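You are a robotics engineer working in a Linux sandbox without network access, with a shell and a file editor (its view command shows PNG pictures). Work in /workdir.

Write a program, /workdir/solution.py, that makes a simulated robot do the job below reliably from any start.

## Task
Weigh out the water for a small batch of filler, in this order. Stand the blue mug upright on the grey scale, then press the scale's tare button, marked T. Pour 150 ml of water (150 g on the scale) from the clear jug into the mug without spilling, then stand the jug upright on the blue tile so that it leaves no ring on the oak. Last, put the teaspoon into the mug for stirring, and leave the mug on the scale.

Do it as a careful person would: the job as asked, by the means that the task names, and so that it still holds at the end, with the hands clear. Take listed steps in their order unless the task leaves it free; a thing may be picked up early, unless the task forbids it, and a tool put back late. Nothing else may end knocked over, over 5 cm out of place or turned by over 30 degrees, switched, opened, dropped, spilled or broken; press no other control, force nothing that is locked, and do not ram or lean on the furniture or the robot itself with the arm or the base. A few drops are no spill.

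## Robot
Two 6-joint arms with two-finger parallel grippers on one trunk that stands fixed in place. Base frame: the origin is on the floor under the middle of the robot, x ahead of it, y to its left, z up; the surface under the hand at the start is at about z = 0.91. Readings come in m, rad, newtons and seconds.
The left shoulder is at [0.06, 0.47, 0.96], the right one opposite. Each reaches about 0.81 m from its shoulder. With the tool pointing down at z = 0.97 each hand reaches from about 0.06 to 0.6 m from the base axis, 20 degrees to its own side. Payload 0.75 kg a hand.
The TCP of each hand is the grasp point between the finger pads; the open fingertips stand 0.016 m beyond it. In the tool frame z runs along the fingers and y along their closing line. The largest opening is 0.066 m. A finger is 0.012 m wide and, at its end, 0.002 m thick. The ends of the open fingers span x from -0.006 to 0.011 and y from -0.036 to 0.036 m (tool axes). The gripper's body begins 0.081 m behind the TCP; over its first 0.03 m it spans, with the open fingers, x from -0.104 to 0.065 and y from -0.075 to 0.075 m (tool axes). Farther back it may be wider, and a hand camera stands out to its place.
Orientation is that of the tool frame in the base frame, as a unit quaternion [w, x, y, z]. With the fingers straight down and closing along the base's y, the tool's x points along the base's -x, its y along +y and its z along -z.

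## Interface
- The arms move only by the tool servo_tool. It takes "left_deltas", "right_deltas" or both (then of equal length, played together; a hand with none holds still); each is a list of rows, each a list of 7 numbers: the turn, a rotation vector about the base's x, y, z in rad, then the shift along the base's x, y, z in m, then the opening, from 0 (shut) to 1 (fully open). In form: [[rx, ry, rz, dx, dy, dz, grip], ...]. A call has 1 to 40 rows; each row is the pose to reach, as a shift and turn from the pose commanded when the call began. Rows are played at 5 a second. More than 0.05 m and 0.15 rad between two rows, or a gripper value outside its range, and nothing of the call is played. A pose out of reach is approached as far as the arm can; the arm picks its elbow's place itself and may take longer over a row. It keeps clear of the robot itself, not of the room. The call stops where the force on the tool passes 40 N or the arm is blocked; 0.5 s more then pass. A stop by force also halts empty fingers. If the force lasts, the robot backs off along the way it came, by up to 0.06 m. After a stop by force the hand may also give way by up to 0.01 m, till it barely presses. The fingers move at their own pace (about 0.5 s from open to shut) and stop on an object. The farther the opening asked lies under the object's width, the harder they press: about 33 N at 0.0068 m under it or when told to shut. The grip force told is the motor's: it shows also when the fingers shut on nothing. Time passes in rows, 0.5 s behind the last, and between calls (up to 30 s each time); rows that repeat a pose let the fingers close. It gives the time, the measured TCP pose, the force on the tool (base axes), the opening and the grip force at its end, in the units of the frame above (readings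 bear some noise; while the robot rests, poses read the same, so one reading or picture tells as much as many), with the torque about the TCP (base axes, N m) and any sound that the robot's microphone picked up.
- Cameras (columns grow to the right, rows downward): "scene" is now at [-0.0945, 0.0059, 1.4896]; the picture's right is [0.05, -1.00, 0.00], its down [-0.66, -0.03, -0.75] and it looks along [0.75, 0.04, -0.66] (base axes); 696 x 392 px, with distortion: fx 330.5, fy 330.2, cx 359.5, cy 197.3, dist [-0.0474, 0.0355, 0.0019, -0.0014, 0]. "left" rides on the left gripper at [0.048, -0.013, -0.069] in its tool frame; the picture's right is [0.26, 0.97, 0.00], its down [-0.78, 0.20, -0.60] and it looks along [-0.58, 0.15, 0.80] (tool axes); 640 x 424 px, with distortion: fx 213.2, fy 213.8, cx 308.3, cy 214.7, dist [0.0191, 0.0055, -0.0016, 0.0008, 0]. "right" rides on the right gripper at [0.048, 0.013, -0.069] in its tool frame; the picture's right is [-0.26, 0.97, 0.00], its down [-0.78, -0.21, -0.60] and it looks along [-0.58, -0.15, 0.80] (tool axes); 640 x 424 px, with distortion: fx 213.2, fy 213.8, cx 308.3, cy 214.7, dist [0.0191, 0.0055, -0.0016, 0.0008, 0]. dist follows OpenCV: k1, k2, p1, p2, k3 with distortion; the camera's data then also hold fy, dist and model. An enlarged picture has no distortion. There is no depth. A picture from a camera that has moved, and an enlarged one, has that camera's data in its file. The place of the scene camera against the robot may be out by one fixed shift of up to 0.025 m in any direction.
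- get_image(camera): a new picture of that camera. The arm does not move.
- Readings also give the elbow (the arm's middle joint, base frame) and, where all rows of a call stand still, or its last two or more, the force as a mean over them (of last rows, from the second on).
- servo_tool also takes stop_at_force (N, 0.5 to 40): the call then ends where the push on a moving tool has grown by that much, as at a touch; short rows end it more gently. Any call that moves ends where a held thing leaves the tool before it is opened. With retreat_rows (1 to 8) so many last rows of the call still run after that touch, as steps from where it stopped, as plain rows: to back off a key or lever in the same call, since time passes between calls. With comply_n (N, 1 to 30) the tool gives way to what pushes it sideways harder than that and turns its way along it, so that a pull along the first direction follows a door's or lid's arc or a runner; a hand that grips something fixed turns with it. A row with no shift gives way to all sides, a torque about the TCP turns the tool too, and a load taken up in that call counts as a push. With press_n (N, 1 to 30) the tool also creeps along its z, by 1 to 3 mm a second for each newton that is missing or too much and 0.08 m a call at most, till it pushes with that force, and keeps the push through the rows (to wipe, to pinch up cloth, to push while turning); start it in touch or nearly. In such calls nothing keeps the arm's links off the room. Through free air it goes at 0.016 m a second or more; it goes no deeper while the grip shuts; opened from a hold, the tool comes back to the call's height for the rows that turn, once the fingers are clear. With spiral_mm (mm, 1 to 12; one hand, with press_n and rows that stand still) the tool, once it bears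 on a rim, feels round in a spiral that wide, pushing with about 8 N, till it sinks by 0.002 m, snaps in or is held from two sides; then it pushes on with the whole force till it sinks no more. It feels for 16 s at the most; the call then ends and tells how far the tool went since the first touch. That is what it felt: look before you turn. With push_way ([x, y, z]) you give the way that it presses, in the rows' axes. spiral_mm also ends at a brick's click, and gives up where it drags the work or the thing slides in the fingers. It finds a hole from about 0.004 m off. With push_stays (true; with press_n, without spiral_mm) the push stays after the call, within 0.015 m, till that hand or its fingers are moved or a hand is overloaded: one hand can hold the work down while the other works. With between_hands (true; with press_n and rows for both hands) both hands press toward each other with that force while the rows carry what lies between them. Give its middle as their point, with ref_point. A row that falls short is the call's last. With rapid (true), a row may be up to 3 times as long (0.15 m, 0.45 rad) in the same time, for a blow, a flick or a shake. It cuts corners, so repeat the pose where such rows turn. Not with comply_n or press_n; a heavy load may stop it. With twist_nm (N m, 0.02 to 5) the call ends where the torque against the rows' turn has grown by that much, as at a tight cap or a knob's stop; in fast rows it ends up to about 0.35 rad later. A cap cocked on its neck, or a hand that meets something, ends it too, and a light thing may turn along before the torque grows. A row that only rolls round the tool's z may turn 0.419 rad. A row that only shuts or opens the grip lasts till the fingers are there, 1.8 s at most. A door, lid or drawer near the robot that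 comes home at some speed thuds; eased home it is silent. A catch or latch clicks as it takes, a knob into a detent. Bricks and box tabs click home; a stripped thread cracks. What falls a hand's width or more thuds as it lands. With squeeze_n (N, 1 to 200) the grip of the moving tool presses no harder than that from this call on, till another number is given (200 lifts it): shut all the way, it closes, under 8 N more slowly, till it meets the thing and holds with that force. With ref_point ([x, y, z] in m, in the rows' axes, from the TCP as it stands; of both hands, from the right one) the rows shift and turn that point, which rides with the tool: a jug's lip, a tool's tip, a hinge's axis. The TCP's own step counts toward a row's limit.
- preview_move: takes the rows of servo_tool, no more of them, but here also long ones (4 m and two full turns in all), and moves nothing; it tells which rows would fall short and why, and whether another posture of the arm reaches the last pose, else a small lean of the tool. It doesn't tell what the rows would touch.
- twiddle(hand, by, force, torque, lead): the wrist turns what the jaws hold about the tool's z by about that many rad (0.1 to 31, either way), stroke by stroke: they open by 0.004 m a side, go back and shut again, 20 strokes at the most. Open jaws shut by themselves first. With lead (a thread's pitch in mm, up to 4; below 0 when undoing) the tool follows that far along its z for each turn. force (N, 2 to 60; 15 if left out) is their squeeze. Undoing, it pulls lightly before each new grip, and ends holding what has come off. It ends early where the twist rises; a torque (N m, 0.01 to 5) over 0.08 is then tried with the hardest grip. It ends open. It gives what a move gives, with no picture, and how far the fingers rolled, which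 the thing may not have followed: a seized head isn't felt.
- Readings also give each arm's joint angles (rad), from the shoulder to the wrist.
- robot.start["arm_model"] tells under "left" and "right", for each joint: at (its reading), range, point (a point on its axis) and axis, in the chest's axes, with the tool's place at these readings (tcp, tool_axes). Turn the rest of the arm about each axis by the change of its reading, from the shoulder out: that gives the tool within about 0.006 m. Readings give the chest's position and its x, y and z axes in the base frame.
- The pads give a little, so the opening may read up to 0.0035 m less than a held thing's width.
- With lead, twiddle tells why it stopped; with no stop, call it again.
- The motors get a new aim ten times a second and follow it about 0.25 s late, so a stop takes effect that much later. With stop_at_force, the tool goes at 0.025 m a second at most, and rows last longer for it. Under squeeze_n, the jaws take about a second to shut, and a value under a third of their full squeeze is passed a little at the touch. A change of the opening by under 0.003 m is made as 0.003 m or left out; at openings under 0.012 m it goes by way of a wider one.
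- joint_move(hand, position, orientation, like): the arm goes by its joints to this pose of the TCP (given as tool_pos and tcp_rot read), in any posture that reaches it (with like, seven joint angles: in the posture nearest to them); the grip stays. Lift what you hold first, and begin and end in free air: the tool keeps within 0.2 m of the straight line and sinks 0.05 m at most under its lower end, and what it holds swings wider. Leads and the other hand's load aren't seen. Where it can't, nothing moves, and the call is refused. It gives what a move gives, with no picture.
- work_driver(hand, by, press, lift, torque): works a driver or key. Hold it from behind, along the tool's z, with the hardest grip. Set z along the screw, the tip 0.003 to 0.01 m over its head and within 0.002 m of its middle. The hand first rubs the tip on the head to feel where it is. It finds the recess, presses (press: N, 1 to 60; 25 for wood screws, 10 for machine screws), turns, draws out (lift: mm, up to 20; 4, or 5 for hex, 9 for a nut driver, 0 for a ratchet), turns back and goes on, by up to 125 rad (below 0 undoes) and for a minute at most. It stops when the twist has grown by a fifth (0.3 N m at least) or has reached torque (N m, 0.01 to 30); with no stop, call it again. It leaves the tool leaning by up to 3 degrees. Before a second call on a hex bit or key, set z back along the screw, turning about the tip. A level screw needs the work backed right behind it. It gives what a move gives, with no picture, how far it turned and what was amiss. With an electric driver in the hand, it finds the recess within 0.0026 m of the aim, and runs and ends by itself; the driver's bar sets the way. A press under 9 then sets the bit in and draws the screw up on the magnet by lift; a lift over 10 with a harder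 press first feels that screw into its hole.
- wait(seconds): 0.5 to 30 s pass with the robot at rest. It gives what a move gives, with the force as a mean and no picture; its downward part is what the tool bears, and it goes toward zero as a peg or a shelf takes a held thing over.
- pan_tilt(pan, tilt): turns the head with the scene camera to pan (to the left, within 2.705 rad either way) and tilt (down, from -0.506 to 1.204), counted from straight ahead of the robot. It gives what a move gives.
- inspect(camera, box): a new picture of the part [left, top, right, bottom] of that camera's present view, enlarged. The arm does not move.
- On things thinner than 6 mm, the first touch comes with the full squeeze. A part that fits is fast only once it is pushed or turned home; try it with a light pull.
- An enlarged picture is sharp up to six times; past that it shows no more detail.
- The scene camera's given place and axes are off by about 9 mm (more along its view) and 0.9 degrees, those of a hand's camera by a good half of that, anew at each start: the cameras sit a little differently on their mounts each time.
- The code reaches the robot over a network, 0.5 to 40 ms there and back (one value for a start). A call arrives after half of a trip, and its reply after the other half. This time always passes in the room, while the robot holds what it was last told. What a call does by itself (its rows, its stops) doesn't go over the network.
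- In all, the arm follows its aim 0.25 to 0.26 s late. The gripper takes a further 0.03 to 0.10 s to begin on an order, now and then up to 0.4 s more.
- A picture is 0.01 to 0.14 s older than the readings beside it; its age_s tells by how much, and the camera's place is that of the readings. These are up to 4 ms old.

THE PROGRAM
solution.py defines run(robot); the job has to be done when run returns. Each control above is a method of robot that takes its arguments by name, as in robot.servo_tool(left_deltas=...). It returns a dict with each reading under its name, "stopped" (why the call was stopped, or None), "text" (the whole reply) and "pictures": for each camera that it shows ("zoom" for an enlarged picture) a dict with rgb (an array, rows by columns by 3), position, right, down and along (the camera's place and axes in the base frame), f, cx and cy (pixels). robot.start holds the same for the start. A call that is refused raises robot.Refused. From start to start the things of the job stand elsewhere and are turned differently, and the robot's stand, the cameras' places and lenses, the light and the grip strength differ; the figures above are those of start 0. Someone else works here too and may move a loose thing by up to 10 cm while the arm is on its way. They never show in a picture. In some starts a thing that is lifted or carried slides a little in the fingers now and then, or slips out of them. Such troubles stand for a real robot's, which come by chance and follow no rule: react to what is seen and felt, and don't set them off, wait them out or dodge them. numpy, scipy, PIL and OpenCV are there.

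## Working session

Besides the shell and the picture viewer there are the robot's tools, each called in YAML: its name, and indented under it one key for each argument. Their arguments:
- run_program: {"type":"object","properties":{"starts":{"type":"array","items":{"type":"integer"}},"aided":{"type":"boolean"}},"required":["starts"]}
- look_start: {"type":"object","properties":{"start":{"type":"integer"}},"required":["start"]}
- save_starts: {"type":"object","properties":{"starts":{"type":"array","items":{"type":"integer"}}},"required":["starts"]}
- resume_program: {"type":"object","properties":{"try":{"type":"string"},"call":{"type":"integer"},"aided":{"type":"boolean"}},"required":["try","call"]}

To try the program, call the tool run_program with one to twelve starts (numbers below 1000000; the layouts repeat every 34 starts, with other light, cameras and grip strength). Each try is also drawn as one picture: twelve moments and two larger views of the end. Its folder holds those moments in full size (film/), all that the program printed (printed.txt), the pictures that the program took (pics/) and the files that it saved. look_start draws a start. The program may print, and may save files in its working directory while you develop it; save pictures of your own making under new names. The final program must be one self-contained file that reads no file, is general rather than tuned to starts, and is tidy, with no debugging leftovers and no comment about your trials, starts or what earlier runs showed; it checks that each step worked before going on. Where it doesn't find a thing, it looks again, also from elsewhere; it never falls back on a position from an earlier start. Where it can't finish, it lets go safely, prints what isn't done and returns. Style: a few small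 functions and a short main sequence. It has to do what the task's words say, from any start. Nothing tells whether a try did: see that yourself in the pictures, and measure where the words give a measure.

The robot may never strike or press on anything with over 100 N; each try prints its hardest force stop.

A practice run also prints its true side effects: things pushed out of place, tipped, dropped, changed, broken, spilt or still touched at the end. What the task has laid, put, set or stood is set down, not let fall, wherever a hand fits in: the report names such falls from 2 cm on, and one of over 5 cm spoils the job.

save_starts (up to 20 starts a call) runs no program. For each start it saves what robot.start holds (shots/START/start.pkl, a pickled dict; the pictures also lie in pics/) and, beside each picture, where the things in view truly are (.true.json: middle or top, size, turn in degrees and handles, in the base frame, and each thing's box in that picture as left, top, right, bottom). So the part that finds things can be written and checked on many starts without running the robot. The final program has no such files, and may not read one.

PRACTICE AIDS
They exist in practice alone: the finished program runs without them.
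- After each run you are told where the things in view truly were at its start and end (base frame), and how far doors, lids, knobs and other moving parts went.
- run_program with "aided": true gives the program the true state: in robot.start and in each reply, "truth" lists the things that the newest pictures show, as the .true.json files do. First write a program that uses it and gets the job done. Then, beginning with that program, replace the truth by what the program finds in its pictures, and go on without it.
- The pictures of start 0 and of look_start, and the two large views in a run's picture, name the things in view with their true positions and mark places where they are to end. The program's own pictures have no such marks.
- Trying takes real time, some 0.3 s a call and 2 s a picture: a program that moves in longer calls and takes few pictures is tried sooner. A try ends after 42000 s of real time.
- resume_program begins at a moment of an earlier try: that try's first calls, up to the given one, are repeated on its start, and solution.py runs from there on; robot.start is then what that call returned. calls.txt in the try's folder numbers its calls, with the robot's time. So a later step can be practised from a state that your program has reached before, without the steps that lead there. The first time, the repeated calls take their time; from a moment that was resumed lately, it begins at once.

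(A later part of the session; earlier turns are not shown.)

```bash
cd /workdir; cat parts/p4.py parts/p5.py
```

```text
# ------------------------------------------------------------------------------------- the arms
# The joints are: turn and lean of the shoulder, bend of the elbow, and twist, bend and roll of the wrist.

SHOULDER = dict(left=np.array([0.06, 0.47, 0.96]), right=np.array([0.06, -0.47, 0.96]))
UPPER_ARM, FOREARM, HAND = 0.3058, 0.3, 0.1997
LOWEST, HIGHEST = np.array([[-1.9, -1.3, 0.0, -2.6, 0.15, -3.0], [1.9, 1.38, 2.6, 2.6, 2.17, 3.0]])
REACH = 0.6
FRICTION = np.array([0.003, 0.013, 0.009, 0.004, 0.004, 0.003])
STIFFNESS = np.array([80, 80, 80, 40, 40, 40])
WIDEST = 0.066
TIP = shift(0.0025, 0, 0.016)
GRIPPER = np.array([[0, y, -0.098, 0.024] for y in (-0.055, -0.02, 0.02, 0.055)]
                   + [[0.048, y, -0.075, 0.019] for y in (-0.013, 0.013)]
                   + [[-0.045, 0, -0.11, 0.03], [-0.08, 0, -0.112, 0.036], [0, 0, -0.14, 0.04], [0, 0, -0.2, 0.045]])
FINGER = np.array([[0.0025, 0.002, 0.011, 0.006], [0.0025, 0.005, -0.005, 0.01], [0.0025, 0.009, -0.028, 0.016],
                   [0.0025, 0.012, -0.058, 0.022]])
# Upright solids: middle along the thing's x, half length, half width, rounding, top.
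SOLIDS = dict(mug=[(0, 0, 0, 0.039, 0.095), (0.055, 0.015, 0, 0.008, 0.085)],
              jug=[(0, 0, 0, 0.042, 0.12), (0.06, 0.018, 0, 0.007, 0.11)], cup=[(0, 0, 0, 0.046, 0.115)],
              scale=[(0, 0.065, 0.09, 0.02, 0.019)], tile=[(0, 0.075, 0.0375, 0, 0.008)],
              spoon=[(0, 0.06, 0, 0.013, 0.013)], trunk=[(0, 0, 0.05, 0.15, 0.8)])


def links(side, joints):
    """The poses of elbow, wrist and tool."""
    turn, lean, bend, twist, tip, roll = joints
    elbow = shift(*SHOULDER[side]) @ rot('z', turn) @ rot('y', lean) @ shift(z=UPPER_ARM)
    wrist = elbow @ rot('y', bend) @ shift(z=FOREARM)
    return elbow, wrist, wrist @ rot('z', twist) @ rot('y', tip) @ rot('z', roll) @ shift(z=HAND)


def wrist_of(side, pose):
    return put(pose, [0, 0, -HAND]) - SHOULDER[side]


def solve(side, pose, reach=UPPER_ARM + FOREARM):
    """The joints for a pose of the tool, or for the nearest that keeps the wrist within reach."""
    wrist = wrist_of(side, pose)
    stretch = min(size(wrist), reach) ** 2 - UPPER_ARM ** 2 - FOREARM ** 2
    bend = np.arccos(np.clip(stretch / (2 * UPPER_ARM * FOREARM), -1, 1))
    lean = heading([wrist[2], size(wrist[:2])]) - heading([UPPER_ARM + FOREARM * np.cos(bend), FOREARM * np.sin(bend)])
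    rest = (rot('z', heading(wrist)) @ rot('y', lean + bend)).T @ pose
    return np.array([heading(wrist), lean, bend, heading(rest[:, 2]), np.arccos(np.clip(rest[2, 2], -1, 1)),
                     heading([-rest[2, 0], rest[2, 1]])])


def levers(side, joints):
    """The Jacobian of the tool's pose."""
    elbow, wrist, pose = links(side, joints)
    axes = np.array([[0, 0, 1], elbow[:3, 1], elbow[:3, 1], wrist[:3, 2], (wrist @ rot('z', joints[3]))[:3, 1], pose[:3, 2]])
    arms = pose[:3, 3] - np.array([SHOULDER[side]] * 2 + [elbow[:3, 3]] + [wrist[:3, 3]] * 3)
    return np.vstack([np.cross(axes, arms).T, axes.T])


def tool(point, azimuth, pitch, roll=0.0):
    """The tool with its fingertips at a point, pitched down; unrolled, its camera is underneath."""
    return shift(*point) @ rot('z', azimuth) @ rot('y', np.pi / 2 + pitch) @ rot('z', roll) @ inv(TIP)


def between(start, end, step=0.02, turn=0.08):
    """Poses on the straight way from start to end."""
    way = gap(start, end)
    count = int(max(size(way[:3]) / step, size(way[3:]) / turn)) + 1
    return [nudge(start, way * (k + 1) / count) for k in range(count)]


def finger_edges(opening):
    lines = []
    for side in (-1, 1):
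        def spot(across, back, out=0.0):
            return [0.0025 + across, side * (opening / 2 + out + 0.041 * back), 0.016 - back]

        lines += [np.linspace(spot(-0.0057, 0.003), spot(-0.017, 0.05), 14), np.linspace(spot(-0.003, 0), spot(0.003, 0), 6),
                  np.linspace(spot(0.006, 0.004, 0.0022), spot(0.0146, 0.04, 0.0127), 12)]
        lines += [np.linspace(spot(k * 0.001, 0.024), spot(k * 0.0072, 0.048), 7) for k in (-1, 1)]
    return curves(*lines)


def clearance(balls, things):
    """The least distance from balls (x, y, z, radius) to the things."""
    least = np.inf
    for name, pose in things.items():
        x, y, z = ((balls[:, :3] - pose[:3, 3]) @ pose[:3, :3]).T
        for middle, length, width, rounding, top in SOLIDS[name]:
            aside = np.hypot(np.maximum(np.abs(x - middle) - length, 0), np.maximum(np.abs(y) - width, 0)) - rounding
            outside = np.hypot(np.maximum(aside, 0), np.maximum(z - top, 0))
            least = min(least, (outside + np.minimum(np.maximum(aside, z - top), 0) - balls[:, 3]).min())
    return least


class Drift:
    """How far a hand's true pose in the map lies from its reading: a Gaussian process over the joints."""
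    SPREAD = np.r_[0.015, 0.025, 0.025, 0.035, 0.035, 0.045, 0.022, 0.016, 0.008, 0.002, 0.002, 0.002]

    def __init__(self, side):
        self.side, self.seen, self.weights, self.gram = side, [], None, None

    def causes(self, joints):
        """What joint offsets, a shift of the map and a shift of the tool would do to the pose."""
        shifts = np.vstack([np.c_[np.eye(3), links(self.side, joints)[2][:3, :3]], np.zeros((3, 6))])
        return np.c_[levers(self.side, joints), shifts] * self.SPREAD

    def kernel(self, joints, others):
        causes, local = self.causes(joints), np.diag([0.004] * 3 + [0.009] * 3) ** 2
        return np.hstack([causes @ theirs.T + local * np.exp(-size(joints - other) ** 2) for other, theirs, *_ in others])

    def add(self, joints, error, covariance):
        self.seen.append((joints, self.causes(joints), error, covariance))
        self.gram = np.vstack([self.kernel(entry[0], self.seen) for entry in self.seen])
        self.gram += block_diag(*[entry[3] for entry in self.seen])
        self.weights = np.linalg.solve(self.gram, np.concatenate([entry[2] for entry in self.seen]))

    def mean(self, joints):
        return self.kernel(joints, self.seen) @ self.weights if self.seen else np.zeros(6)

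    def covariance(self, joints):
        prior = self.kernel(joints, [(joints, self.causes(joints))]) + np.diag([0.0015] * 3 + [0.005] * 3) ** 2
        if not self.seen:
            return prior
        shared = self.kernel(joints, self.seen)
        return prior - shared @ np.linalg.solve(self.gram, shared.T)


def find_mount(view, opening):
    """Where a hand's camera truly sits on the tool, from the fingers in its picture."""
    edges, steps = finger_edges(opening), grid(*[np.arange(-9, 10) * 0.001] * 3, *[[0]] * 3)
    rough = steps[view.agreement(*view.trace(edges - steps[:, None])).argmax()]
    step, share, *_ = fit_edges([view], lambda x, _: (nudge(view.camera, x), edges), [0.004] * 3 + [0.002] * 3,
                                [5, 3, 2, 2], rough)
    return nudge(view.camera, step) if share > 0.5 else view.camera


def map_edges(things, camera):
    """The edges of the mapped things that a camera can see."""
    parts = []
    for name, pose in things.items():
        edges = edges_of(name, pose, camera)
        for other in RADIUS.keys() & things.keys() - {name}:
            edges[hidden_by(other, things[other], edges[:, :3], camera[:3, 3], 0.003), 2] = 10
        parts.append(edges)
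    return np.vstack(parts)


def register(views, things, pivot, covariance):
    """Move the things as one, turning about the pivot, until they match the pictures.

    Gives that motion, its covariance, and the number of edge points that match.
    """
    random, root, elite = np.random.default_rng(0), np.linalg.cholesky(covariance), np.zeros((1, 6))
    for count, width, blur in ((4000, 1.1, 4), (2000, 0.3, 3), (1500, 0.15, 2), (1000, 0.07, 1.2)):
        tries = np.vstack([elite, random.choice(elite, count) + width * random.normal(size=(count, 6))])
        steps, scores = tries @ root.T, -0.002 * size(tries) ** 2
        for view in views:
            edges = map_edges(things, view.camera)
            edges = edges[(edges[:, 2] < 5) & (put(inv(view.camera), edges[:, :3])[:, 2] > 0.03)][::2]
            if len(edges):
                local = np.c_[edges[:, :3] - pivot, edges[:, 3:]].reshape(-1, 3)
                edges = (local @ Rotation.from_rotvec(-steps[:, 3:]).as_matrix()).reshape(len(tries), -1, 6)
                edges[..., :3] += pivot + steps[:, None, :3]
                scores += view.agreement(*view.trace(edges), blur)
        elite = tries[np.argsort(-scores)[:count // 100]]

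    def motion(x):
        return nudge(shift(*pivot), root @ x) @ shift(*-pivot)

    def model(x, i):
        camera = inv(motion(x)) @ views[i].camera
        return camera, map_edges(things, camera)

    x, share, matches, left = fit_edges(views, model, [2.0] * 6, [4, 3, 3, 2, 2], elite[0])
    return motion(x), root @ left @ root.T, matches * (share > 0.3)


def skin(name):
    """Points all over a thing, in its own frame."""
    if name == 'spoon':
        return np.vstack([SPOON_BOWL[::3], SPOON_SIDE[::3] * [1, 0, 1]])
    foot, top = WALL[name]
    rings = [arc(foot + (top - foot) * k + 0.001, HEIGHT[name] * k, 17) for k in np.linspace(0, 1, 9)]
    return np.vstack(rings + [HANDLE[name][::2] * [1.07, 1, 1]])


SKIN = {name: skin(name) for name in ('mug', 'jug', 'spoon')}


class Arm:
    """One arm. Its poses are true poses in the map; it makes up for its own drift, sag and friction."""

    def __init__(self, robot, side, table):
        self.robot, self.side, self.table, self.reply = robot, side, table, robot.start
        self.sent = self.reading()
        self.goal, self.sag, self.slack = solve(side, self.sent), np.zeros(6), np.zeros(6)
        self.drift, self.offset = Drift(side), np.zeros(6)
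        self.opening, self.load, self.hold = self.width(), None, np.eye(4)
        self.home, self.wide = None, View(robot.start['pictures'][side])
        self.wide.camera = inv(self.sent) @ self.wide.camera
        self.mount = find_mount(self.wide, self.opening)
        table.arms.append(self)

    def other(self):
        return next(arm for arm in self.table.arms if arm is not self)

    def width(self):
        return self.reply[self.side + '_grip_width']

    def reading(self):
        pose = shift(*self.reply[self.side + '_tool_pos'])
        pose[:3, :3] = Rotation.from_quat(np.roll(self.reply[self.side + '_tcp_rot'], -1)).as_matrix()
        return pose

    def pose(self, joints=None):
        joints = solve(self.side, self.reading()) if joints is None else joints
        return nudge(links(self.side, joints)[2], self.drift.mean(joints))

    def joints_for(self, pose):
        rough = solve(self.side, nudge(pose, -self.offset), REACH)
        return solve(self.side, nudge(pose, -self.drift.mean(rough)), REACH)

    def balls(self, pose=None, opening=None):
        """Balls that enclose the fingers (the first eight), the hand and the forearm."""
        pose, opening = self.pose() if pose is None else pose, self.width() if opening is None else opening
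        fingers = FINGER + [0, opening / 2, 0, 0]
        local = np.vstack([fingers, fingers * [1, -1, 1, 1], GRIPPER])
        elbow, wrist, _ = links(self.side, solve(self.side, pose))
        forearm = np.c_[np.linspace(wrist[:3, 3], elbow[:3, 3], 7)[1:], np.full(6, 0.04)]
        return np.vstack([np.c_[put(pose, local[:, :3]), local[:, 3]], forearm])

    def ease(self, poses):
        """How far these poses lie within the arm's reach and its joints' limits, a radian counting as 0.1 m."""
        poses = [nudge(pose, -self.offset) for pose in poses]
        joints = np.array([solve(self.side, pose, REACH) for pose in poses])
        spare = REACH - max(size(wrist_of(self.side, pose)) for pose in poses)
        return min(spare, 0.1 * np.delete(np.minimum(joints - LOWEST, HIGHEST - joints), 2, 1).min(),
                   0.1 * (HIGHEST - joints)[:, 2].min())

    def room(self, poses, things, opening, touched=(), load=None, hold=None):
        """The least margin over these poses, up to 0.035 m. Fingers and load may meet what is touched."""
        least = min(self.ease(poses), 0.035)
        if least < -0.01:
            return least
        balls = np.array([self.balls(pose, opening) for pose in poses])
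        ends, rest = balls[:, :8].reshape(-1, 4), balls[:, 8:].reshape(-1, 4)
        if load:
            points = np.vstack([put(pose @ hold, SKIN[load]) for pose in poses])
            ends = np.vstack([ends, np.c_[points, np.zeros(len(points))]])
        low = rest if 'table' in touched else np.vstack([ends, rest])
        things = dict(without(things, load), trunk=flat(-0.05, 0, 0))
        return min(least, clearance(rest, things), clearance(ends, without(things, *touched)),
                   (low[:, 2] - low[:, 3]).min() - TABLE)

    def play(self, goals, push=0.0, stops=2):
        """Move through these joint positions, bearing down with push newtons.

        Friction alone can trip the force limit, so the move is taken up again after so many stops.
        """
        aims, lift = [self.sent], WEIGHT.get(self.load, 0) - push
        for goal in goals:
            self.slack, self.goal = np.clip(self.slack + 4 * (goal - self.goal), -FRICTION, FRICTION), goal
            lead = self.sag + self.slack + lift * levers(self.side, goal)[2] / STIFFNESS
            joints = np.clip(goal + lead, LOWEST - 0.03, HIGHEST + 0.02)
            aims += between(aims[-1], links(self.side, joints)[2], 0.045, 0.14)
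        for first in range(1, len(aims), 40):
            part = aims[first:first + 40]
            rows = [np.r_[np.roll(gap(self.sent, aim), 3), min(1, self.opening / WIDEST)].tolist() for aim in part]
            self.reply, self.sent = self.robot.servo_tool(**{self.side + '_deltas': rows}), part[-1]
            stopped = self.reply['stopped'] or ('out of reach' if 'out of reach' in self.reply['text'] else '')
            if stopped:
                self.sent = self.reading()
                self.relax()
            if self.load and (self.width() < 0.001 or 'left the' in stopped):
                name, self.load = self.load, None
                raise Trouble(f'the {name} has slipped out of the {self.side} hand')
            if 'force' in stopped and stops:
                return self.play(goals[size(np.array(goals) - self.goal).argmin():], push, stops - 1)
            if stopped:
                raise Stopped(f'the {self.side} arm was {stopped}')

    def descend(self, pose, push=0.0):
        """Come down from just above a pose until the hand or its load bears."""
        self.follow([shift(z=0.014) @ pose], 0.006)
        try:
            for height in np.arange(0.006, -0.02, -0.004):
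                before = self.reading()[2, 3]
                self.play([self.joints_for(shift(z=height) @ pose)], stops=int(height > 0))
                if height < 0 and before - self.reading()[2, 3] < 0.0012:
                    break
            if push:
                self.play([self.goal], push, 0)
        except Stopped:
            if self.pose()[2, 3] > pose[2, 3] + 0.01:
                raise

    def relax(self):
        """Take the place where the arm is as its goal."""
        self.goal, self.slack = solve(self.side, self.reading()), np.zeros(6)

    def settle(self, within=0.0015):
        """Work off what the soft joints still lack of their goal."""
        for _ in range(5):
            miss = gap(self.reading(), links(self.side, self.goal)[2])
            if size(miss[:3]) < within and size(miss[3:]) < 10 * within:
                return
            lack = self.goal - solve(self.side, self.reading())
            onward = self.slack * np.sign(lack) > 0.8 * FRICTION
            self.sag = np.clip(self.sag + 0.9 * lack * (onward | (np.abs(lack) > FRICTION)), -0.09, 0.09)
            self.slack = np.where(np.abs(lack) > 0.002, np.sign(lack) * FRICTION, self.slack)
            self.play([self.goal])

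    def follow(self, poses, step=0.015, within=0.0015):
        """Move on straight lines through these poses."""
        way = [self.pose(self.goal)]
        for pose in poses:
            way += between(way[-1], pose, step, 4 * step)
        self.play([self.joints_for(pose) for pose in way[1:]])
        self.settle(within)

    def ways_to(self, target):
        """Ways to a pose, lower ones first. A vessel stays upright on them."""
        start = self.pose(self.goal)
        for rise in (0, 0.025, 0.05, 0.08, 0.12, 0.16):
            ends, top = [], max(start[2, 3], target[2, 3]) + rise
            for pose in (start, target):
                lift, outward = min(top - pose[2, 3], 2 * rise), pose[:2, 3] - SHOULDER[self.side][:2]
                ends.append(shift(*(-0.35 * lift * outward / size(outward)), lift) @ pose)
            if self.load in RADIUS:
                across = between(*ends, 0.015, 0.06)
            else:
                first, last = (np.clip(self.joints_for(pose), LOWEST + 0.1, HIGHEST - 0.1) for pose in ends)
                count = int(max(np.abs(last - first)[:3].sum() / 0.07, np.abs(last - first).max() / 0.12)) + 2
                across = [self.pose(joints) for joints in np.linspace(first, last, count)]
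            yield between(start, ends[0]) * (rise > 0) + across + between(ends[1], target)

    def travel(self, target, within=0.003):
        """Go to a pose by the lowest way that keeps clear of everything."""
        def room(poses):
            return self.room(poses, self.table.things, max(self.width(), self.opening), (), self.load, self.hold)

        enough = min(0.028, room([self.pose(self.goal)]), room([target])) - 0.004
        best = (-1, None)
        for way in self.ways_to(target):
            goals = [self.joints_for(pose) for pose in way]
            if np.abs(np.diff([self.goal] + goals, axis=0)).max() < 0.5:
                best = max(best, (room(way), goals), key=lambda entry: entry[0])
            if best[0] > enough:
                break
        if best[0] < min(enough, 0.004):
            raise Trouble(f'the {self.side} arm has no clear way')
        self.play(best[1])
        self.settle(within)

    def grip(self, opening):
        self.opening = opening
        self.play([self.goal])

    def park(self):
        side = np.sign(SHOULDER[self.side][1])
        self.travel(tool([0.3, 0.52 * side, 1.175], 0.15 * side, 1.25), 0.02)

    def view(self, box=None, finest=1e4):
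        """A picture from the hand's camera, or an enlarged part of it, with the fingers and the other arm masked."""
        if box is None:
            view = View(self.robot.get_image(camera=self.side)['pictures'][self.side])
        else:
            view = View(self.robot.inspect(camera=self.side, box=box)['pictures']['zoom'], finest)
        view.camera = self.mount
        for side, stretch in product((-1, 1), (((0, 0.005), (0.03, 0.017)), ((0.03, 0.017), (0.05, 0.04), (0.075, 0.05)))):
            view.hide([[0.0025 + across * (0.007 + flare * back), side * (self.width() / 2 + out), 0.018 - back]
                       for back, thick in stretch for out, flare in ((-0.002, 0.25), (thick, 0.05)) for across in (-1, 1)])
        view.camera = self.pose() @ self.mount
        view.hide_balls(self.other().balls())
        return view

    def zoom(self, points, name=None, finest=450):
        self.wide.camera = self.pose() @ self.mount
        view = self.view(self.wide.box_round(points), finest)
        view.oak = self.wide.oak
        return view

    def look(self):
        """Find the hand's true pose from what its camera sees of the map. Gives the picture."""
        view, joints = self.view(), solve(self.side, self.reading())
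        bare = view.mask.copy()
        if self.load:
            view.hide(hull_of(self.load, self.pose() @ self.hold, 0.006))
        motion, spread, matches = register([view], self.table.things, self.pose()[:3, 3], self.drift.covariance(joints))
        if matches >= 50:
            error = gap(self.reading(), inv(motion) @ self.pose())
            self.drift.add(joints, error, 16 * spread + np.diag([0.0008] * 3 + [0.003] * 3) ** 2)
            self.offset = self.drift.mean(joints) * [1, 1, 1, 0, 0, 0]
        view.camera, view.mask, self.wide = self.pose() @ self.mount, bare, view
        view.find_oak()
        return view

    def track(self):
        """Find how the load truly sits in the hand, from its camera and the head's. True if it is there."""
        own = self.look()
        guess = self.pose() @ self.hold
        head, pivot = self.table.zoom(hull_of(self.load, guess, 0.04)), put(guess, [0.03, 0, 0.7 * HEIGHT[self.load]])
        ray = (pivot - head.camera[:3, 3]) / size(pivot - head.camera[:3, 3])
        spread = block_diag(0.004 ** 2 * (np.eye(3) - 0.7 * np.outer(ray, ray)), 0.045 ** 2 * np.eye(3))
        motion, _, matches = register([head, own], {self.load: guess}, pivot, spread)
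        if matches >= 25:
            self.hold = inv(self.pose()) @ motion @ guess
        return matches >= 25
```

```bash
cd /workdir; cat parts/p6.py
```

```text
# ------------------------------------------------------------------------------------- planning
# An option is a triple of margin (m of room and reach to spare), merit and plan.

def best(options, what):
    """The plan with the highest score among those that have a margin at all."""
    margin, _, plan = top(options)
    if margin < 0:
        raise Trouble(f'there is no way to {what}')
    return plan


def top(options):
    return max((entry for entry in options if entry[0] > 0.002), key=lambda entry: entry[0] + entry[1], default=(-1, 0, None))


def grasps(name, kind):
    """Ways to hold a thing, in its own frame: (tool pose, opening to come with, merit)."""
    if kind == 'handle':
        tip = dict(mug=(0.047, 0, 0.05), jug=(0.047, 0, 0.07))[name]
        return [(tool(tip, np.pi, pitch), 0.04, -0.01 * abs(pitch - 0.75)) for pitch in (0.45, 0.6, 0.75, 0.9)]
    if kind == 'stem':
        return [(tool((-0.03, 0, 0.001), turn, pitch), 0.03, -0.02 * abs(pitch - 1.5))
                for turn, pitch in grid((0, np.pi), (1.0, 1.2, 1.4, 1.57, 1.75))]
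    return [(rot('z', angle) @ tool((0.0365, way * 0.011 / np.tan(pitch), HEIGHT[name] - 0.022), way * np.pi / 2, pitch),
             0.03, 0.012 * min(pitch - 1.1, 0))
            for angle, way, pitch in grid(np.linspace(1.25, TURN - 1.25, 13), (-1, 1), (0.8, 1.0, 1.2, 1.45))]


def backed(pose, distance):
    """The pose from which the tool comes in: back along its fingers and up."""
    way = np.array([0, 0, 1]) - pose[:3, 2]
    return shift(*(distance * way / size(way))) @ pose


def hover(pose):
    """The pose from which the hand's camera has a good look at what the tool is to meet."""
    return shift(z=0.012) @ pose @ shift(z=-0.095)


def outward(arm, pose):
    return heading(pose[:3, 3] - SHOULDER[arm.side])


def pick_room(arm, name, place, grasp, opening):
    pose, things = place @ grasp, {**arm.table.things, name: place}
    return arm.room([pose, backed(pose, 0.035), hover(pose), shift(z=0.04) @ pose], things, opening, (name, 'table'))


def grips(arms, name, kinds, uses):
    """Options to take a thing so that each use, which gives options for an arm and a hold, has room too."""
    for arm, kind in product(arms, kinds):
        for grasp, opening, merit in grasps(name, kind):
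            margin = pick_room(arm, name, arm.table.things[name], grasp, opening)
            for use in uses if margin > 0.002 else ():
                later, worth, _ = top(use(arm, inv(grasp)))
                margin, merit = min(margin, later), merit + worth
            yield margin, merit, (arm, grasp, opening)


def placings(arm, name, hold, places, support):
    """Options to stand a vessel at one of these places, each a pair of pose and merit."""
    things = arm.table.things
    start = arm.pose() if arm.load else things[name] @ inv(hold)
    for place, merit in places:
        pose = place @ inv(hold)
        sweep = abs(gap(start, pose)[5])
        if sweep < 2.6 and arm.ease([pose]) > 0.002:
            way = [start] + between(start, shift(z=0.03) @ pose, 0.2, 0.5)
            if np.abs(np.diff([solve(arm.side, pose) for pose in way], axis=0)).max() < 1.5:
                margin = arm.room([pose, shift(z=0.035) @ pose], things, 0.03, (support, 'table'), name, hold)
                yield min(margin, arm.ease(way[1:])), merit - 0.002 * sweep, place


def scale_places(arm, hold):
    """Options to stand the mug on the scale: near its middle, in reach of both arms, the handle off the controls."""
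    scale = arm.table.things['scale']

    def cost(spot):
        left, right = (size((put(scale, spot) - SHOULDER[side])[:2]) for side in ('left', 'right'))
        return size(spot[:2] - [0, 0.012]) + 3 * max(left - 0.74, 0) + 3 * max(right - 0.67, 0)

    def merit(place):
        return 0.2 * min(size(put(place, [0.07, 0, 0]) - np.array([BUTTON, DISPLAY])).min() - 0.1, 0)

    spot = min(grid(np.arange(-4, 5) * 0.008, np.arange(-1, 8) * 0.007, [HEIGHT['scale']]), key=cost)
    places = [shift(*spot) @ rot('z', yaw) for yaw in np.arange(0, TURN, TURN / 24)]
    return placings(arm, 'mug', hold, [(scale @ place, merit(place)) for place in places], 'scale')


def tile_places(arm, hold):
    """Options to stand the jug on the tile."""
    tile = arm.table.things['tile']
    places = [(flat(*put(tile, [along, 0, 0])[:2], outward(arm, tile) + np.pi + swing, TABLE + HEIGHT['tile']),
               -0.3 * abs(along) - 0.005 * abs(swing)) for along, swing in grid(np.arange(-2, 3) * 0.012, np.arange(-5, 6) * 0.2)]
    return placings(arm, 'jug', hold, places, 'tile')


def handy_places(arm, name):
    """Places near a vessel's own where its handle is easy to take, with merits, the best first."""
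    pose, places = arm.table.things[name], []
    grasp, opening, _ = grasps(name, 'handle')[0]
    for pull, aside, swing in grid((-0.025, 0, 0.03, 0.07, 0.12), (-0.03, 0, 0.03), np.arange(-6, 7) * 0.25):
        place = flat(*pose[:2, 3], outward(arm, pose) + np.pi, pose[2, 3]) @ shift(pull, aside) @ rot('z', swing)
        room = pick_room(arm, name, place, grasp, opening)
        if place[0, 3] > WORKTOP[0][0] + 0.07:
            places.append((place, max(room, -0.02) - 0.004 * abs(swing) - 0.1 * np.hypot(pull, aside)))
    return sorted(places, key=lambda entry: -entry[1])


def presses(arms, things):
    """Options to press the tare button with the lowest corner of the shut fingers."""
    button = things['scale'] @ shift(*BUTTON)
    for arm, swing, pitch, roll in product(arms, np.arange(-4, 5) * 0.3, np.arange(0.65, 1.6, 0.13), (0, -0.7, 0.7)):
        pose = tool(button[:3, 3], outward(arm, button) + swing, pitch, roll)
        pose = pose @ shift(*(np.tanh(4 * pose[2, :2]) * [0.004, 0.002]))
        margin = arm.room([pose, backed(pose, 0.05)], things, 0, ('scale', 'table'))
        yield margin, 0.012 * pitch - 0.003 * abs(roll), (arm, pose)


def pouring(mug, way, lip, tilt):
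    """The jug's pose, tilted toward the heading way over the part of its rim at the angle lip from its handle."""
    back = np.interp(tilt, [0, 0.6, 0.85], [0.062, 0.017, 0.01])
    steep = max(tilt, 0.6)
    over = (0.016 + (RADIUS['mug'] - min(back, 0.017)) * np.cos(steep)) / np.sin(steep)
    return (flat(*mug[:2, 3], way, mug[2, 3] + HEIGHT['mug'] + over) @ shift(-back) @ rot('y', tilt)
            @ shift(-0.039, 0, -HEIGHT['jug']) @ rot('z', -lip))


def pour_poses(mug, way, lip, hold):
    return [pouring(mug, way, lip, tilt) @ inv(hold) for tilt in (0, 0.3, 0.6, 0.85, 1.1, 1.4)]


def apart(balls, others):
    return (size(balls[:, None, :3] - others[:, :3]) - balls[:, 3:] - others[:, 3]).min()


def swept(arm, hold, poses):
    """Balls round an arm and the jug in its hand, over these poses of the tool."""
    jug = [np.c_[put(pose @ hold, grid([0], [0], (0.02, 0.06, 0.1))), np.full(3, 0.047)] for pose in poses]
    return np.vstack(jug + [arm.balls(pose, 0.01) for pose in poses])


def sight(things, camera, balls):
    """By how much, up to 0.015 m, the lines from a camera to the display pass the things and these balls."""
    points = np.linspace(display_corners(things['scale']), camera[:3, 3], 50).reshape(-1, 3)
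    lines = np.c_[points, np.zeros(len(points))]
    return min(clearance(lines, without(things, 'scale', 'jug')), apart(lines, balls), 0.015)


def pours(arm, hold):
    """Options to pour from the jug: way, lip, and whether the head camera sees the display meanwhile."""
    things = arm.table.things
    for swing, lip in grid(np.arange(-6, 7) * 0.2, (-2.1, -1.85, -1.57, -1.3, 1.3, 1.57, 1.85, 2.1)):
        way = outward(arm, things['mug']) + swing + np.pi + lip
        poses = pour_poses(things['mug'], way, lip, hold)
        if arm.ease(poses) > 0.002 and np.abs(np.diff([solve(arm.side, pose) for pose in poses], axis=0)).max() < 1.0:
            jug = np.vstack([put(pose @ hold, SKIN['jug']) for pose in poses])
            if clearance(np.c_[jug, np.zeros(len(jug))], dict(mug=things['mug'])) > 0.009:
                seen = max(sight(things, arm.table.wide.camera, swept(arm, hold, poses[2:])), 0)
                merit = 2 * seen - 0.01 * abs(abs(lip) - 1.57) - 0.003 * abs(swing)
                yield arm.room(poses, things, 0.01, ('mug',), 'jug', hold), merit, (way, lip, seen > 0.005)


def lookouts(arm, busy):
    """Options to watch the scale's display with a free hand, clear of the balls that the other one sweeps."""
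    things = arm.table.things
    display = things['scale'] @ shift(*DISPLAY)
    for swing, pitch, distance in grid(np.arange(-4, 5) * 0.3, (0.6, 0.8, 1.0, 1.2), (0.17, 0.22, 0.28)):
        pose = tool(display[:3, 3], outward(arm, display) + swing, pitch) @ shift(z=-distance)
        if arm.ease([pose]) > 0.002:
            margin = min(arm.room([pose], things, WIDEST), apart(arm.balls(pose, WIDEST), busy) - 0.02)
            yield margin, 3 * sight(things, pose @ arm.mount, busy) - 0.003 * abs(swing) - 0.01 * abs(pitch - 0.9), pose


def watched_pours(arm):
    """Options to pour from the jug as it is held: way, lip, and a lookout for the other hand where one is needed."""
    table = arm.table
    for margin, merit, (way, lip, seen) in pours(arm, arm.hold):
        if seen and not table.blind:
            yield margin, merit + 0.05, (way, lip, None)
        elif margin > 0.002:
            busy = swept(arm, arm.hold, pour_poses(table.things['mug'], way, lip, arm.hold) + [arm.pose()])
            room, worth, lookout = top(lookouts(arm.other(), busy))
            yield margin, merit + max(room + worth, 0) / 2, (way, lip, lookout)


def dips(arm, hold):
    """Options to hold the spoon upright in the mug, its bowl just over the bottom."""
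    things = arm.table.things
    mug = things['mug']
    for swing, lean in grid(np.arange(-4, 5) * 0.25, (-0.24, -0.12, 0, 0.12, 0.24)):
        spoon = (flat(*mug[:2, 3], outward(arm, mug) + swing, mug[2, 3] + 0.055) @ rot('y', np.pi / 2 + lean)
                 @ rot('x', np.pi) @ shift(-0.03, 0, -0.008))
        pose = spoon @ inv(hold)
        poses = [pose, shift(z=0.05) @ pose, shift(z=0.11) @ pose, backed(pose, 0.05)]
        fingers = clearance(arm.balls(pose, 0.02)[:8], dict(mug=mug))
        margin = min(arm.room(poses, things, 0.02, ('mug', 'scale'), 'spoon', hold), fingers + 0.01)
        yield margin, -0.003 * abs(swing) - 0.01 * abs(lean), pose
```

```bash
cd /workdir; cat parts/p7.py; cat dev/test_full.py; cat dev/dbg.py; cat dev/ed.py
```

```text
# ------------------------------------------------------------------------------------- handling

def look_round(arm):
    """Bring a free hand to two views of the table and yield at each."""
    side = np.sign(SHOULDER[arm.side][1])
    ahead = outward(arm, arm.table.things.get('scale', flat(0.55, 0, 0)))
    arm.opening = WIDEST
    for swing in (0.0, 0.5 * side):
        arm.travel(tool(put(flat(*SHOULDER[arm.side][:2], ahead - swing / 2), [0.42, 0, 0.225]), ahead + swing, 1.15), 0.02)
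        yield arm.look()


def find(table, name):
    """Bring a thing's place up to date: near the last one, else anywhere, else with the hands' cameras."""
    if name in table.things and table.update(name) or table.search(name, table):
        return
    for arm in table.arms:
        if not arm.load:
            found = any(table.search(name, arm) for _ in look_round(arm))
            arm.park()
            if found:
                return
    raise Trouble(f'the {name} was not found')


def confirm(arm, name):
    """With the hand close to a thing, make sure that it is still where the map has it."""
    pose = arm.table.things[name]
    views = [arm.table.zoom(hull_of(name, pose, 0.045), name), arm.look()]
    shares = [match(view, name, pose) for view in views]
    shares = [share for share in shares[:1] + shares if share is not None]
    if shares and np.mean(shares) < 0.3:
        raise Trouble(f'the {name} is no longer where it was')
    return views


def take(arm, name, grasp, opening):
    """Close in on a thing, grip it and lift it."""
    things, pose = arm.table.things, arm.table.things[name] @ grasp
    arm.opening = opening
    arm.travel(hover(pose))
    views = confirm(arm, name)
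    if name in HANDLE:
        turned = spin(views, name, things[name], 0.04)
        if abs(gap(things[name], turned)[5]) > 0.25:
            things[name] = turned
            raise Trouble(f'the handle of the {name} points elsewhere')
    arm.follow([backed(pose, 0.035)], 0.01)
    confirm(arm, name)
    if name == 'spoon':
        arm.descend(pose)
        arm.relax()
    else:
        arm.follow([pose], 0.01)
    confirm(arm, name)
    arm.grip(0)
    if not 0.001 < arm.width() < 0.018:
        arm.grip(opening)
        raise Trouble(f'the {arm.side} hand has missed the {name}')
    arm.home = things.pop(name)
    arm.load, arm.hold = name, inv(arm.pose()) @ arm.home
    arm.follow([shift(z=0.03) @ arm.pose(arm.goal)], 0.008, 0.003)
    arm.track()


def release(arm, opening):
    arm.load = None
    arm.relax()
    arm.grip(opening)
    arm.follow([backed(arm.pose(), 0.075)], 0.01, 0.03)


def set_down(arm, place, support=None, within=1.0):
    """Stand the load at a place, setting it again until it is that near, and let go."""
    table, name = arm.table, arm.load
    arm.travel(shift(z=0.028) @ place @ inv(arm.hold))
    if support:
        confirm(arm, support)
    arm.track()
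    for _ in range(4):
        arm.descend(place @ inv(arm.hold))
        if within >= 1:
            break
        seen, share = refine(table.zoom(hull_of(name, place, 0.04)), name, place, [0.006, 0.006, 0, 0, 0, 0.05], [7, 4, 3, 2, 2])
        if share < 0.35 or size((seen - place)[:2, 3]) < within:
            break
        arm.hold = inv(arm.pose()) @ seen
        arm.follow([shift(z=0.012) @ arm.pose()], 0.006, 0.02)
    table.things[name] = place
    release(arm, 0.036)


def turn_handle(table, name):
    """Lift a vessel by its rim and set it down again with its handle toward the nearer arm."""
    arm = min(table.arms, key=lambda arm: size(table.things[name][:3, 3] - SHOULDER[arm.side]))
    places = handy_places(arm, name)

    def turnings(arm, hold):
        return islice((entry for entry in placings(arm, name, hold, places, 'table') if entry[0] > 0.002), 6)

    plan = top(grips([arm], name, ['rim'], [turnings]))[2]
    if plan:
        take(arm, name, *plan[1:])
        set_down(arm, best(turnings(arm, arm.hold), f'turn the {name}'))
        arm.park()
        find(table, name)


def fetch(table, name, kinds, uses):
    """Get a thing into a hand, held in one of these ways so that it can be put to these uses. Gives the arm."""
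    for arm in table.arms:
        if arm.load == name:
            return arm
    find(table, name)
    options = list(grips(table.arms, name, kinds, uses))
    if name in HANDLE and top(options)[0] < 0.012:
        turn_handle(table, name)
        options = grips(table.arms, name, kinds, uses)
    arm, grasp, opening = best(options, f'take the {name}')
    take(arm, name, grasp, opening)
    return arm


def post_lookout(arm, pose):
    arm.opening = WIDEST
    arm.travel(pose, 0.02)
    arm.look()


def read_scale(table, eyes):
    """The grams on the display, read by the first eye that can; that eye is put first."""
    scale = table.things['scale']
    for eye in list(eyes) * 2:
        share, grams = read_display(eye.zoom(display_corners(scale, 0.012), finest=2500), scale)
        if share > 0.78:
            eyes.sort(key=lambda other: other is not eye)
            return grams
    table.blind = True
    raise Trouble("the scale can't be read")


def weigh(table):
    """Read the scale while both hands are free and parked, by a hand's camera if the head can't."""
    with suppress(Trouble):
        return read_scale(table, [table])
    arm = max(table.arms, key=lambda arm: sum(top(lookouts(arm, arm.other().balls()))[:2]))
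    post_lookout(arm, best(lookouts(arm, arm.other().balls()), 'see the display'))
    grams = read_scale(table, [arm])
    arm.park()
    return grams


def trickle(arm, pose_at, tilt, eyes):
    """Tilt the jug on until the scale is about to show the target, then stop the flow. Gives the steepest tilt."""
    table, rate = arm.table, 0.0
    try:
        while table.grams + rate < TARGET - 0.5:
            lack = TARGET - table.grams - 2.2 * rate
            tilt += np.radians(np.clip(lack / 22, 0.15, 1.4) if lack > 0 else 0)
            if tilt > 1.6:
                raise Trouble('the jug has run dry')
            before = arm.reply['time']
            arm.play([arm.joints_for(pose_at(tilt))])
            if table.grams == 0:
                arm.settle(0.005)
            grams = read_scale(table, eyes)
            rate, table.grams = max(grams - table.grams, 0) / (arm.reply['time'] - before), grams
    finally:
        if arm.load:
            arm.play([arm.joints_for(pose_at(tilt - back)) for back in (0.11, 0.2)])
    return tilt


# ---------------------------------------------------------------------------------------- steps

def survey(table):
    """find the things"""
    for arm in table.arms:
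        arm.park()
    table.face()
    for name in ('scale', 'mug', 'jug', 'tile'):
        find(table, name)
        if name in ('scale', 'tile') and table.views:
            table.level()
    table.search('cup', table)
    table.search('spoon', table)
    for arm in table.arms:
        list(look_round(arm))
        arm.park()


def stand_mug(table):
    """stand the mug on the scale"""
    find(table, 'scale')
    if not stands_on(table, 'mug'):
        arm = fetch(table, 'mug', ['rim', 'handle'], [scale_places])
        set_down(arm, best(scale_places(arm, arm.hold), 'reach the scale'), 'scale')
        arm.park()
    if not stands_on(table, 'mug'):
        raise Trouble('the mug is not on the scale')


def stands_on(table, name):
    find(table, name)
    return lies_on(BASE[name], table.things[BASE[name]], table.things[name][:3, 3], 0.029)


def tare(table):
    """tare the scale"""
    stand_mug(table)
    for push in (2.5, 5, 9):
        arm, pose = best(presses(table.arms, table.things), 'press the tare button')
        arm.opening = 0
        arm.travel(backed(pose, 0.05))
        confirm(arm, 'scale')
        arm.follow([shift(z=0.014) @ pose])
        confirm(arm, 'scale')
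        arm.descend(pose, push)
        arm.follow([shift(z=0.02) @ pose, backed(pose, 0.07)], within=0.03)
        arm.park()
        if weigh(table) == 0:
            return
    raise Trouble('the scale does not show zero')


def pour(table):
    """pour the water"""
    find(table, 'mug')
    arm = fetch(table, 'jug', ['handle'], [pours, tile_places])
    find(table, 'mug')
    way, lip, lookout = best(watched_pours(arm), 'pour')
    eyes, steepest = [table, arm], 0.6

    def pose_at(tilt):
        return pouring(table.things['mug'], way, lip, tilt) @ inv(arm.hold)

    if lookout is not None:
        post_lookout(arm.other(), lookout)
        eyes.insert(0, arm.other())
    arm.travel(pose_at(0))
    confirm(arm, 'mug')
    arm.track()
    try:
        arm.follow([pose_at(tilt) for tilt in (0.2, 0.4, 0.55)], 0.012)
        for _ in range(4):
            table.grams, table.wet = read_scale(table, eyes), True
            if table.grams >= TARGET - 3:
                break
            arm.track()
            arm.follow([pose_at(max(steepest - 0.1, 0.6))], 0.012, 0.003)
            steepest = trickle(arm, pose_at, max(steepest - 0.06, 0.6), eyes)
            table.robot.wait(seconds=1.5)
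    finally:
        if arm.load:
            tilt = np.arccos(min((arm.pose() @ arm.hold)[2, 2], 1))
            arm.follow([pose_at(tilt * k) for k in (0.8, 0.6, 0.4, 0.2, 0)], within=0.01)
    if lookout is not None:
        arm.other().park()
    if table.grams < TARGET - 5:
        raise Trouble(f'the mug holds only {table.grams} g')


def stand_jug(table):
    """stand the jug on the tile"""
    find(table, 'tile')
    if 'jug' not in table.things or not stands_on(table, 'jug'):
        arm = fetch(table, 'jug', ['handle'], [tile_places])
        set_down(arm, best(tile_places(arm, arm.hold), 'reach the tile'), 'tile', 0.0025)
        arm.park()
    if not stands_on(table, 'jug'):
        raise Trouble('the jug is not on the tile')


def add_spoon(table):
    """put the teaspoon into the mug"""
    if weigh(table) > table.grams + 6:
        return
    find(table, 'mug')
    arm = fetch(table, 'spoon', ['stem'], [dips])
    pose = best(dips(arm, arm.hold), 'reach into the mug')
    spoon = pose @ arm.hold
    arm.travel(shift(z=0.11) @ pose)
    confirm(arm, 'mug')
    arm.track()
    arm.follow([shift(z=0.11) @ spoon @ inv(arm.hold)], 0.01, 0.003)
    arm.follow([spoon @ inv(arm.hold)], 0.008, 0.005)
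    release(arm, 0.024)
    arm.park()
    if weigh(table) <= table.grams + 6:
        raise Trouble('the spoon is not in the mug')


def recover(table):
    """Put back what is held, but for a wet jug, clear the hands away and map the table anew."""
    for arm in table.arms:
        if arm.load and not (arm.load == 'jug' and table.wet):
            set_down(arm, arm.home)
        elif not arm.load and arm.pose()[2, 3] < TABLE + 0.2:
            arm.opening = max(arm.opening, 0.03)
            release(arm, arm.opening)
        if not arm.load:
            arm.park()
    for name in list(table.things):
        if not table.update(name):
            table.search(name, table)


def attempt(step, table):
    """Try a step a few times; True once it is done."""
    for again in range(5):
        try:
            if again:
                recover(table)
            step(table)
            return True
        except (Trouble, table.robot.Refused) as trouble:
            print(f'Trying to {step.__doc__}: {trouble}.')
    return False


def run(robot):
    table = Table(robot)
    for side in ('left', 'right'):
        Arm(robot, side, table)
    steps = [survey, stand_mug, tare, pour, stand_jug, add_spoon]
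    while steps and attempt(steps[0], table):
        del steps[0]
    if steps:
        if table.wet and stand_jug in steps[1:]:
            attempt(stand_jug, table)
        table.wet = False
        attempt(recover, table)
        print('Not done:', '; '.join(step.__doc__ for step in steps))
    else:
        print(f'Done, with {table.grams} g of water in the mug.')
import sys; sys.path.insert(0,'/workdir/dev')
import dbg, sol
def run(robot): sol.run(dbg.instrument(robot,'truth' in robot.start))
import sys; sys.path.insert(0,'/workdir/dev')
import sol, numpy as np, cv2, pickle
from sol import *
np.set_printoptions(precision=1,suppress=True,linewidth=200)
N={'mug':'mug','scale':'batch scale','jug':'gauging jug','tile':'navy wall tile','spoon':'teaspoon'}
def tpose(t):
    c=np.array(t['centre']); yaw=np.radians(t['yaw']); off={'mug':0.019,'gauging jug':0.023}.get(t['name'],0)
    return flat(c[0]-off*np.cos(yaw),c[1]-off*np.sin(yaw),yaw,t['foot_top_z'][0])
def truths(robot): return {t['name']:t for t in robot.get_image(camera='scene').get('truth',[])}
def align(things,tr):
    ns=[n for n in('mug','scale','jug','tile') if N[n] in tr]
    A=np.array([things[n][:2,3] for n in ns]); B=np.array([tpose(tr[N[n]])[:2,3] for n in ns])
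    a,b=A-A.mean(0),B-B.mean(0); th=np.arctan2((a[:,0]*b[:,1]-a[:,1]*b[:,0]).sum(),(a*b).sum())
    return shift(*B.mean(0))@rot('z',th)@shift(*-A.mean(0))
MID=dict(mug=[.019,0,.0475],jug=[.023,0,.06],spoon=[0,0,.007],scale=[0,0,.009],tile=[0,0,.004])
def compare(robot,A,name,P,tag=''):
    t=truths(robot).get(N[name])
    if t: P=A@P; print('   #',tag,name,'belief-truth',1000*(put(P,MID[name])-t['centre']),'yaw %.0f/%.0f tilt %.1f/%.0f'%(np.degrees(heading(P[:,0])),t['yaw'],np.degrees(np.arccos(min(1,P[2,2]))),t['tilt']))

class Spy:
    """logs all calls into log.txt"""
    def __init__(s,robot,n=0):
        s.r,s.start,s.Refused,s.n,s.f=robot,robot.start,robot.Refused,n,open('log.txt','w',buffering=1)
    def note(s,*a): print('  ',*a,file=s.f)
    def __getattr__(s,m):
        def call(**k):
            r=getattr(s.r,m)(**k); s.n+=1; line='%d %s'%(s.n,m)
            if 'time' in r: s.t=r['time']; line+=' t%.1f'%r['time']
            if 'camera' in k: line+=' '+k['camera']
            for side in('left','right'):
                if side+'_deltas' in k:
                    line+=' %s n%d p%s F%s w%.1f'%(side[0],len(k[side+'_deltas']),1000*np.array(r[side+'_tool_pos']),np.array(r[side+'_force']),1000*r[side+'_grip_width'])
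            if r.get('stopped'): line+=' STOP '+str(r['stopped'])+' '+str([(k,v) for k,v in r.items() if 'sound' in k or 'grip_force' in k])
            for l in r.get('text','').split('\n'):
                if 'sound' in l or 'heard' in l: line+=' | '+l
            print(line,file=s.f); return r
        return call
def checkpoint(tag,table,extra=None):
    r=table.robot; objs=[table]+table.arms
    for o in objs: o.robot=None
    views,table.views=table.views,{k:None for k in table.views}; table.tried=None
    pickle.dump((table,extra,r.n),open('ck_%s.pkl'%tag,'wb')); table.views=views
    for o in objs: o.robot=r
    r.note('CHECKPOINT',tag,r.n)
def restore(path,robot):
    table,extra,n=pickle.load(open(path,'rb')); robot=Spy(robot,n)
    for o in [table]+table.arms: o.robot=robot
    return robot,table,extra
def overlay(view,items,fn,scale=1):
    im=cv2.resize(view.rgb,None,fx=scale,fy=scale)[...,::-1].copy()
    for (name,pose),c in zip(items,[(0,255,0),(0,0,255),(255,0,255),(0,255,255)]*3):
        e=edges_of(name,pose,view.camera); e=e[e[:,2]<5]
        for p in view.project(e[:,:3]): cv2.circle(im,(int((p[0]+.5)*scale),int((p[1]+.5)*scale)),1,c,-1)
    m=cv2.resize(view.mask,im.shape[1::-1],interpolation=0)>0; im[m]=im[m]*0.6+np.array([0,40,0])
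    cv2.imwrite(fn,im)

def instrument(robot,aided=False):
    """wrap sol's functions with notes; returns the Spy"""
    spy=robot if isinstance(robot,Spy) else Spy(robot); S={}
    def wrap(obj,name,show=None,before=False):
        f=getattr(obj,name)
        def g(*a,**k):
            if before: spy.note('>>',name,*[x for x in a if isinstance(x,str)])
            r=f(*a,**k)
            if show: spy.note('--',name,show(r,*a))
            return r
        g.__doc__=f.__doc__; setattr(obj,name,g)
    def xy(P): return '(%.0f %.0f %.0f y%.0f t%.0f)'%(*(1000*P[:3,3]),np.degrees(heading(P[:,0])),np.degrees(np.arccos(min(1,P[2,2]))))
    wrap(sol,'match',lambda r,v,n,p:'%s %s'%(n,r and round(r,2)))
    wrap(sol,'read_display',lambda r,*a:'%.2f %d'%r)
    wrap(sol,'register',lambda r,v,t,p,c:'%s n%d %s'%(list(t) if len(t)==1 else '',r[2],1000*gap(shift(*p),r[0]@shift(*p))))
    wrap(Table,'search',lambda r,t,n,e:'%s %s'%(n,r and xy(t.things[n])))
    wrap(Table,'update',lambda r,t,n:'%s %s %s'%(n,r,xy(t.things[n])))
    def tr(r,a):
        P=a.pose()@a.hold; o='%s %s'%(r,xy(P))
        if aided and 'A' in S:
            t=truths(spy).get(N[a.load]); P=S['A']@P
            if t: o+=' ERR %s yaw %.0f tilt %.0f'%(1000*(put(P,MID[a.load])-t['centre']),t['yaw'],t['tilt'])
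        return o
    wrap(Arm,'track',tr); wrap(Arm,'descend',lambda r,a,p,*_:1000*gap(p,a.pose()))
    for n in('take','set_down','release','recover','turn_handle','trickle','weigh','post_lookout'): wrap(sol,n,None,True)
    sp=sol.spin
    def spin(views,name,pose,*a):
        r=sp(views,name,pose,*a)
        if len(views)>1: pickle.dump((views,name,pose),open('spin_%d.pkl'%spy.n,'wb')); spy.note('-- spin',name,xy(pose),xy(r))
        return r
    sol.spin=spin
    at=sol.attempt
    def attempt(step,table):
        spy.note('== STEP',step.__doc__)
        if aided and 'A' not in S and len(table.things)>3: S['A']=align(table.things,truths(spy))
        checkpoint(step.__name__,table); return at(step,table)
    sol.attempt=attempt
    return spy
def resume(robot,run,tag,aided=False):
    spy,table,_=restore('/workdir/runs/%s/ck_%s.pkl'%(run,tag),robot); instrument(spy,aided)
    steps=[survey,stand_mug,tare,pour,stand_jug,add_spoon]; steps=steps[[s.__name__ for s in steps].index(tag):]
    return table,steps
def sub(f,a,b):
    f='/workdir/parts/'+f+'.py'; s=open(f).read(); assert s.count(a)==1,(f,s.count(a),a); open(f,'w').write(s.replace(a,b))
def between(f,a,b,new):
    f='/workdir/parts/'+f+'.py'; s=open(f).read(); i=s.index(a); j=s.index(b,i+1) if b else len(s); open(f,'w').write(s[:i]+new+s[j:])
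```

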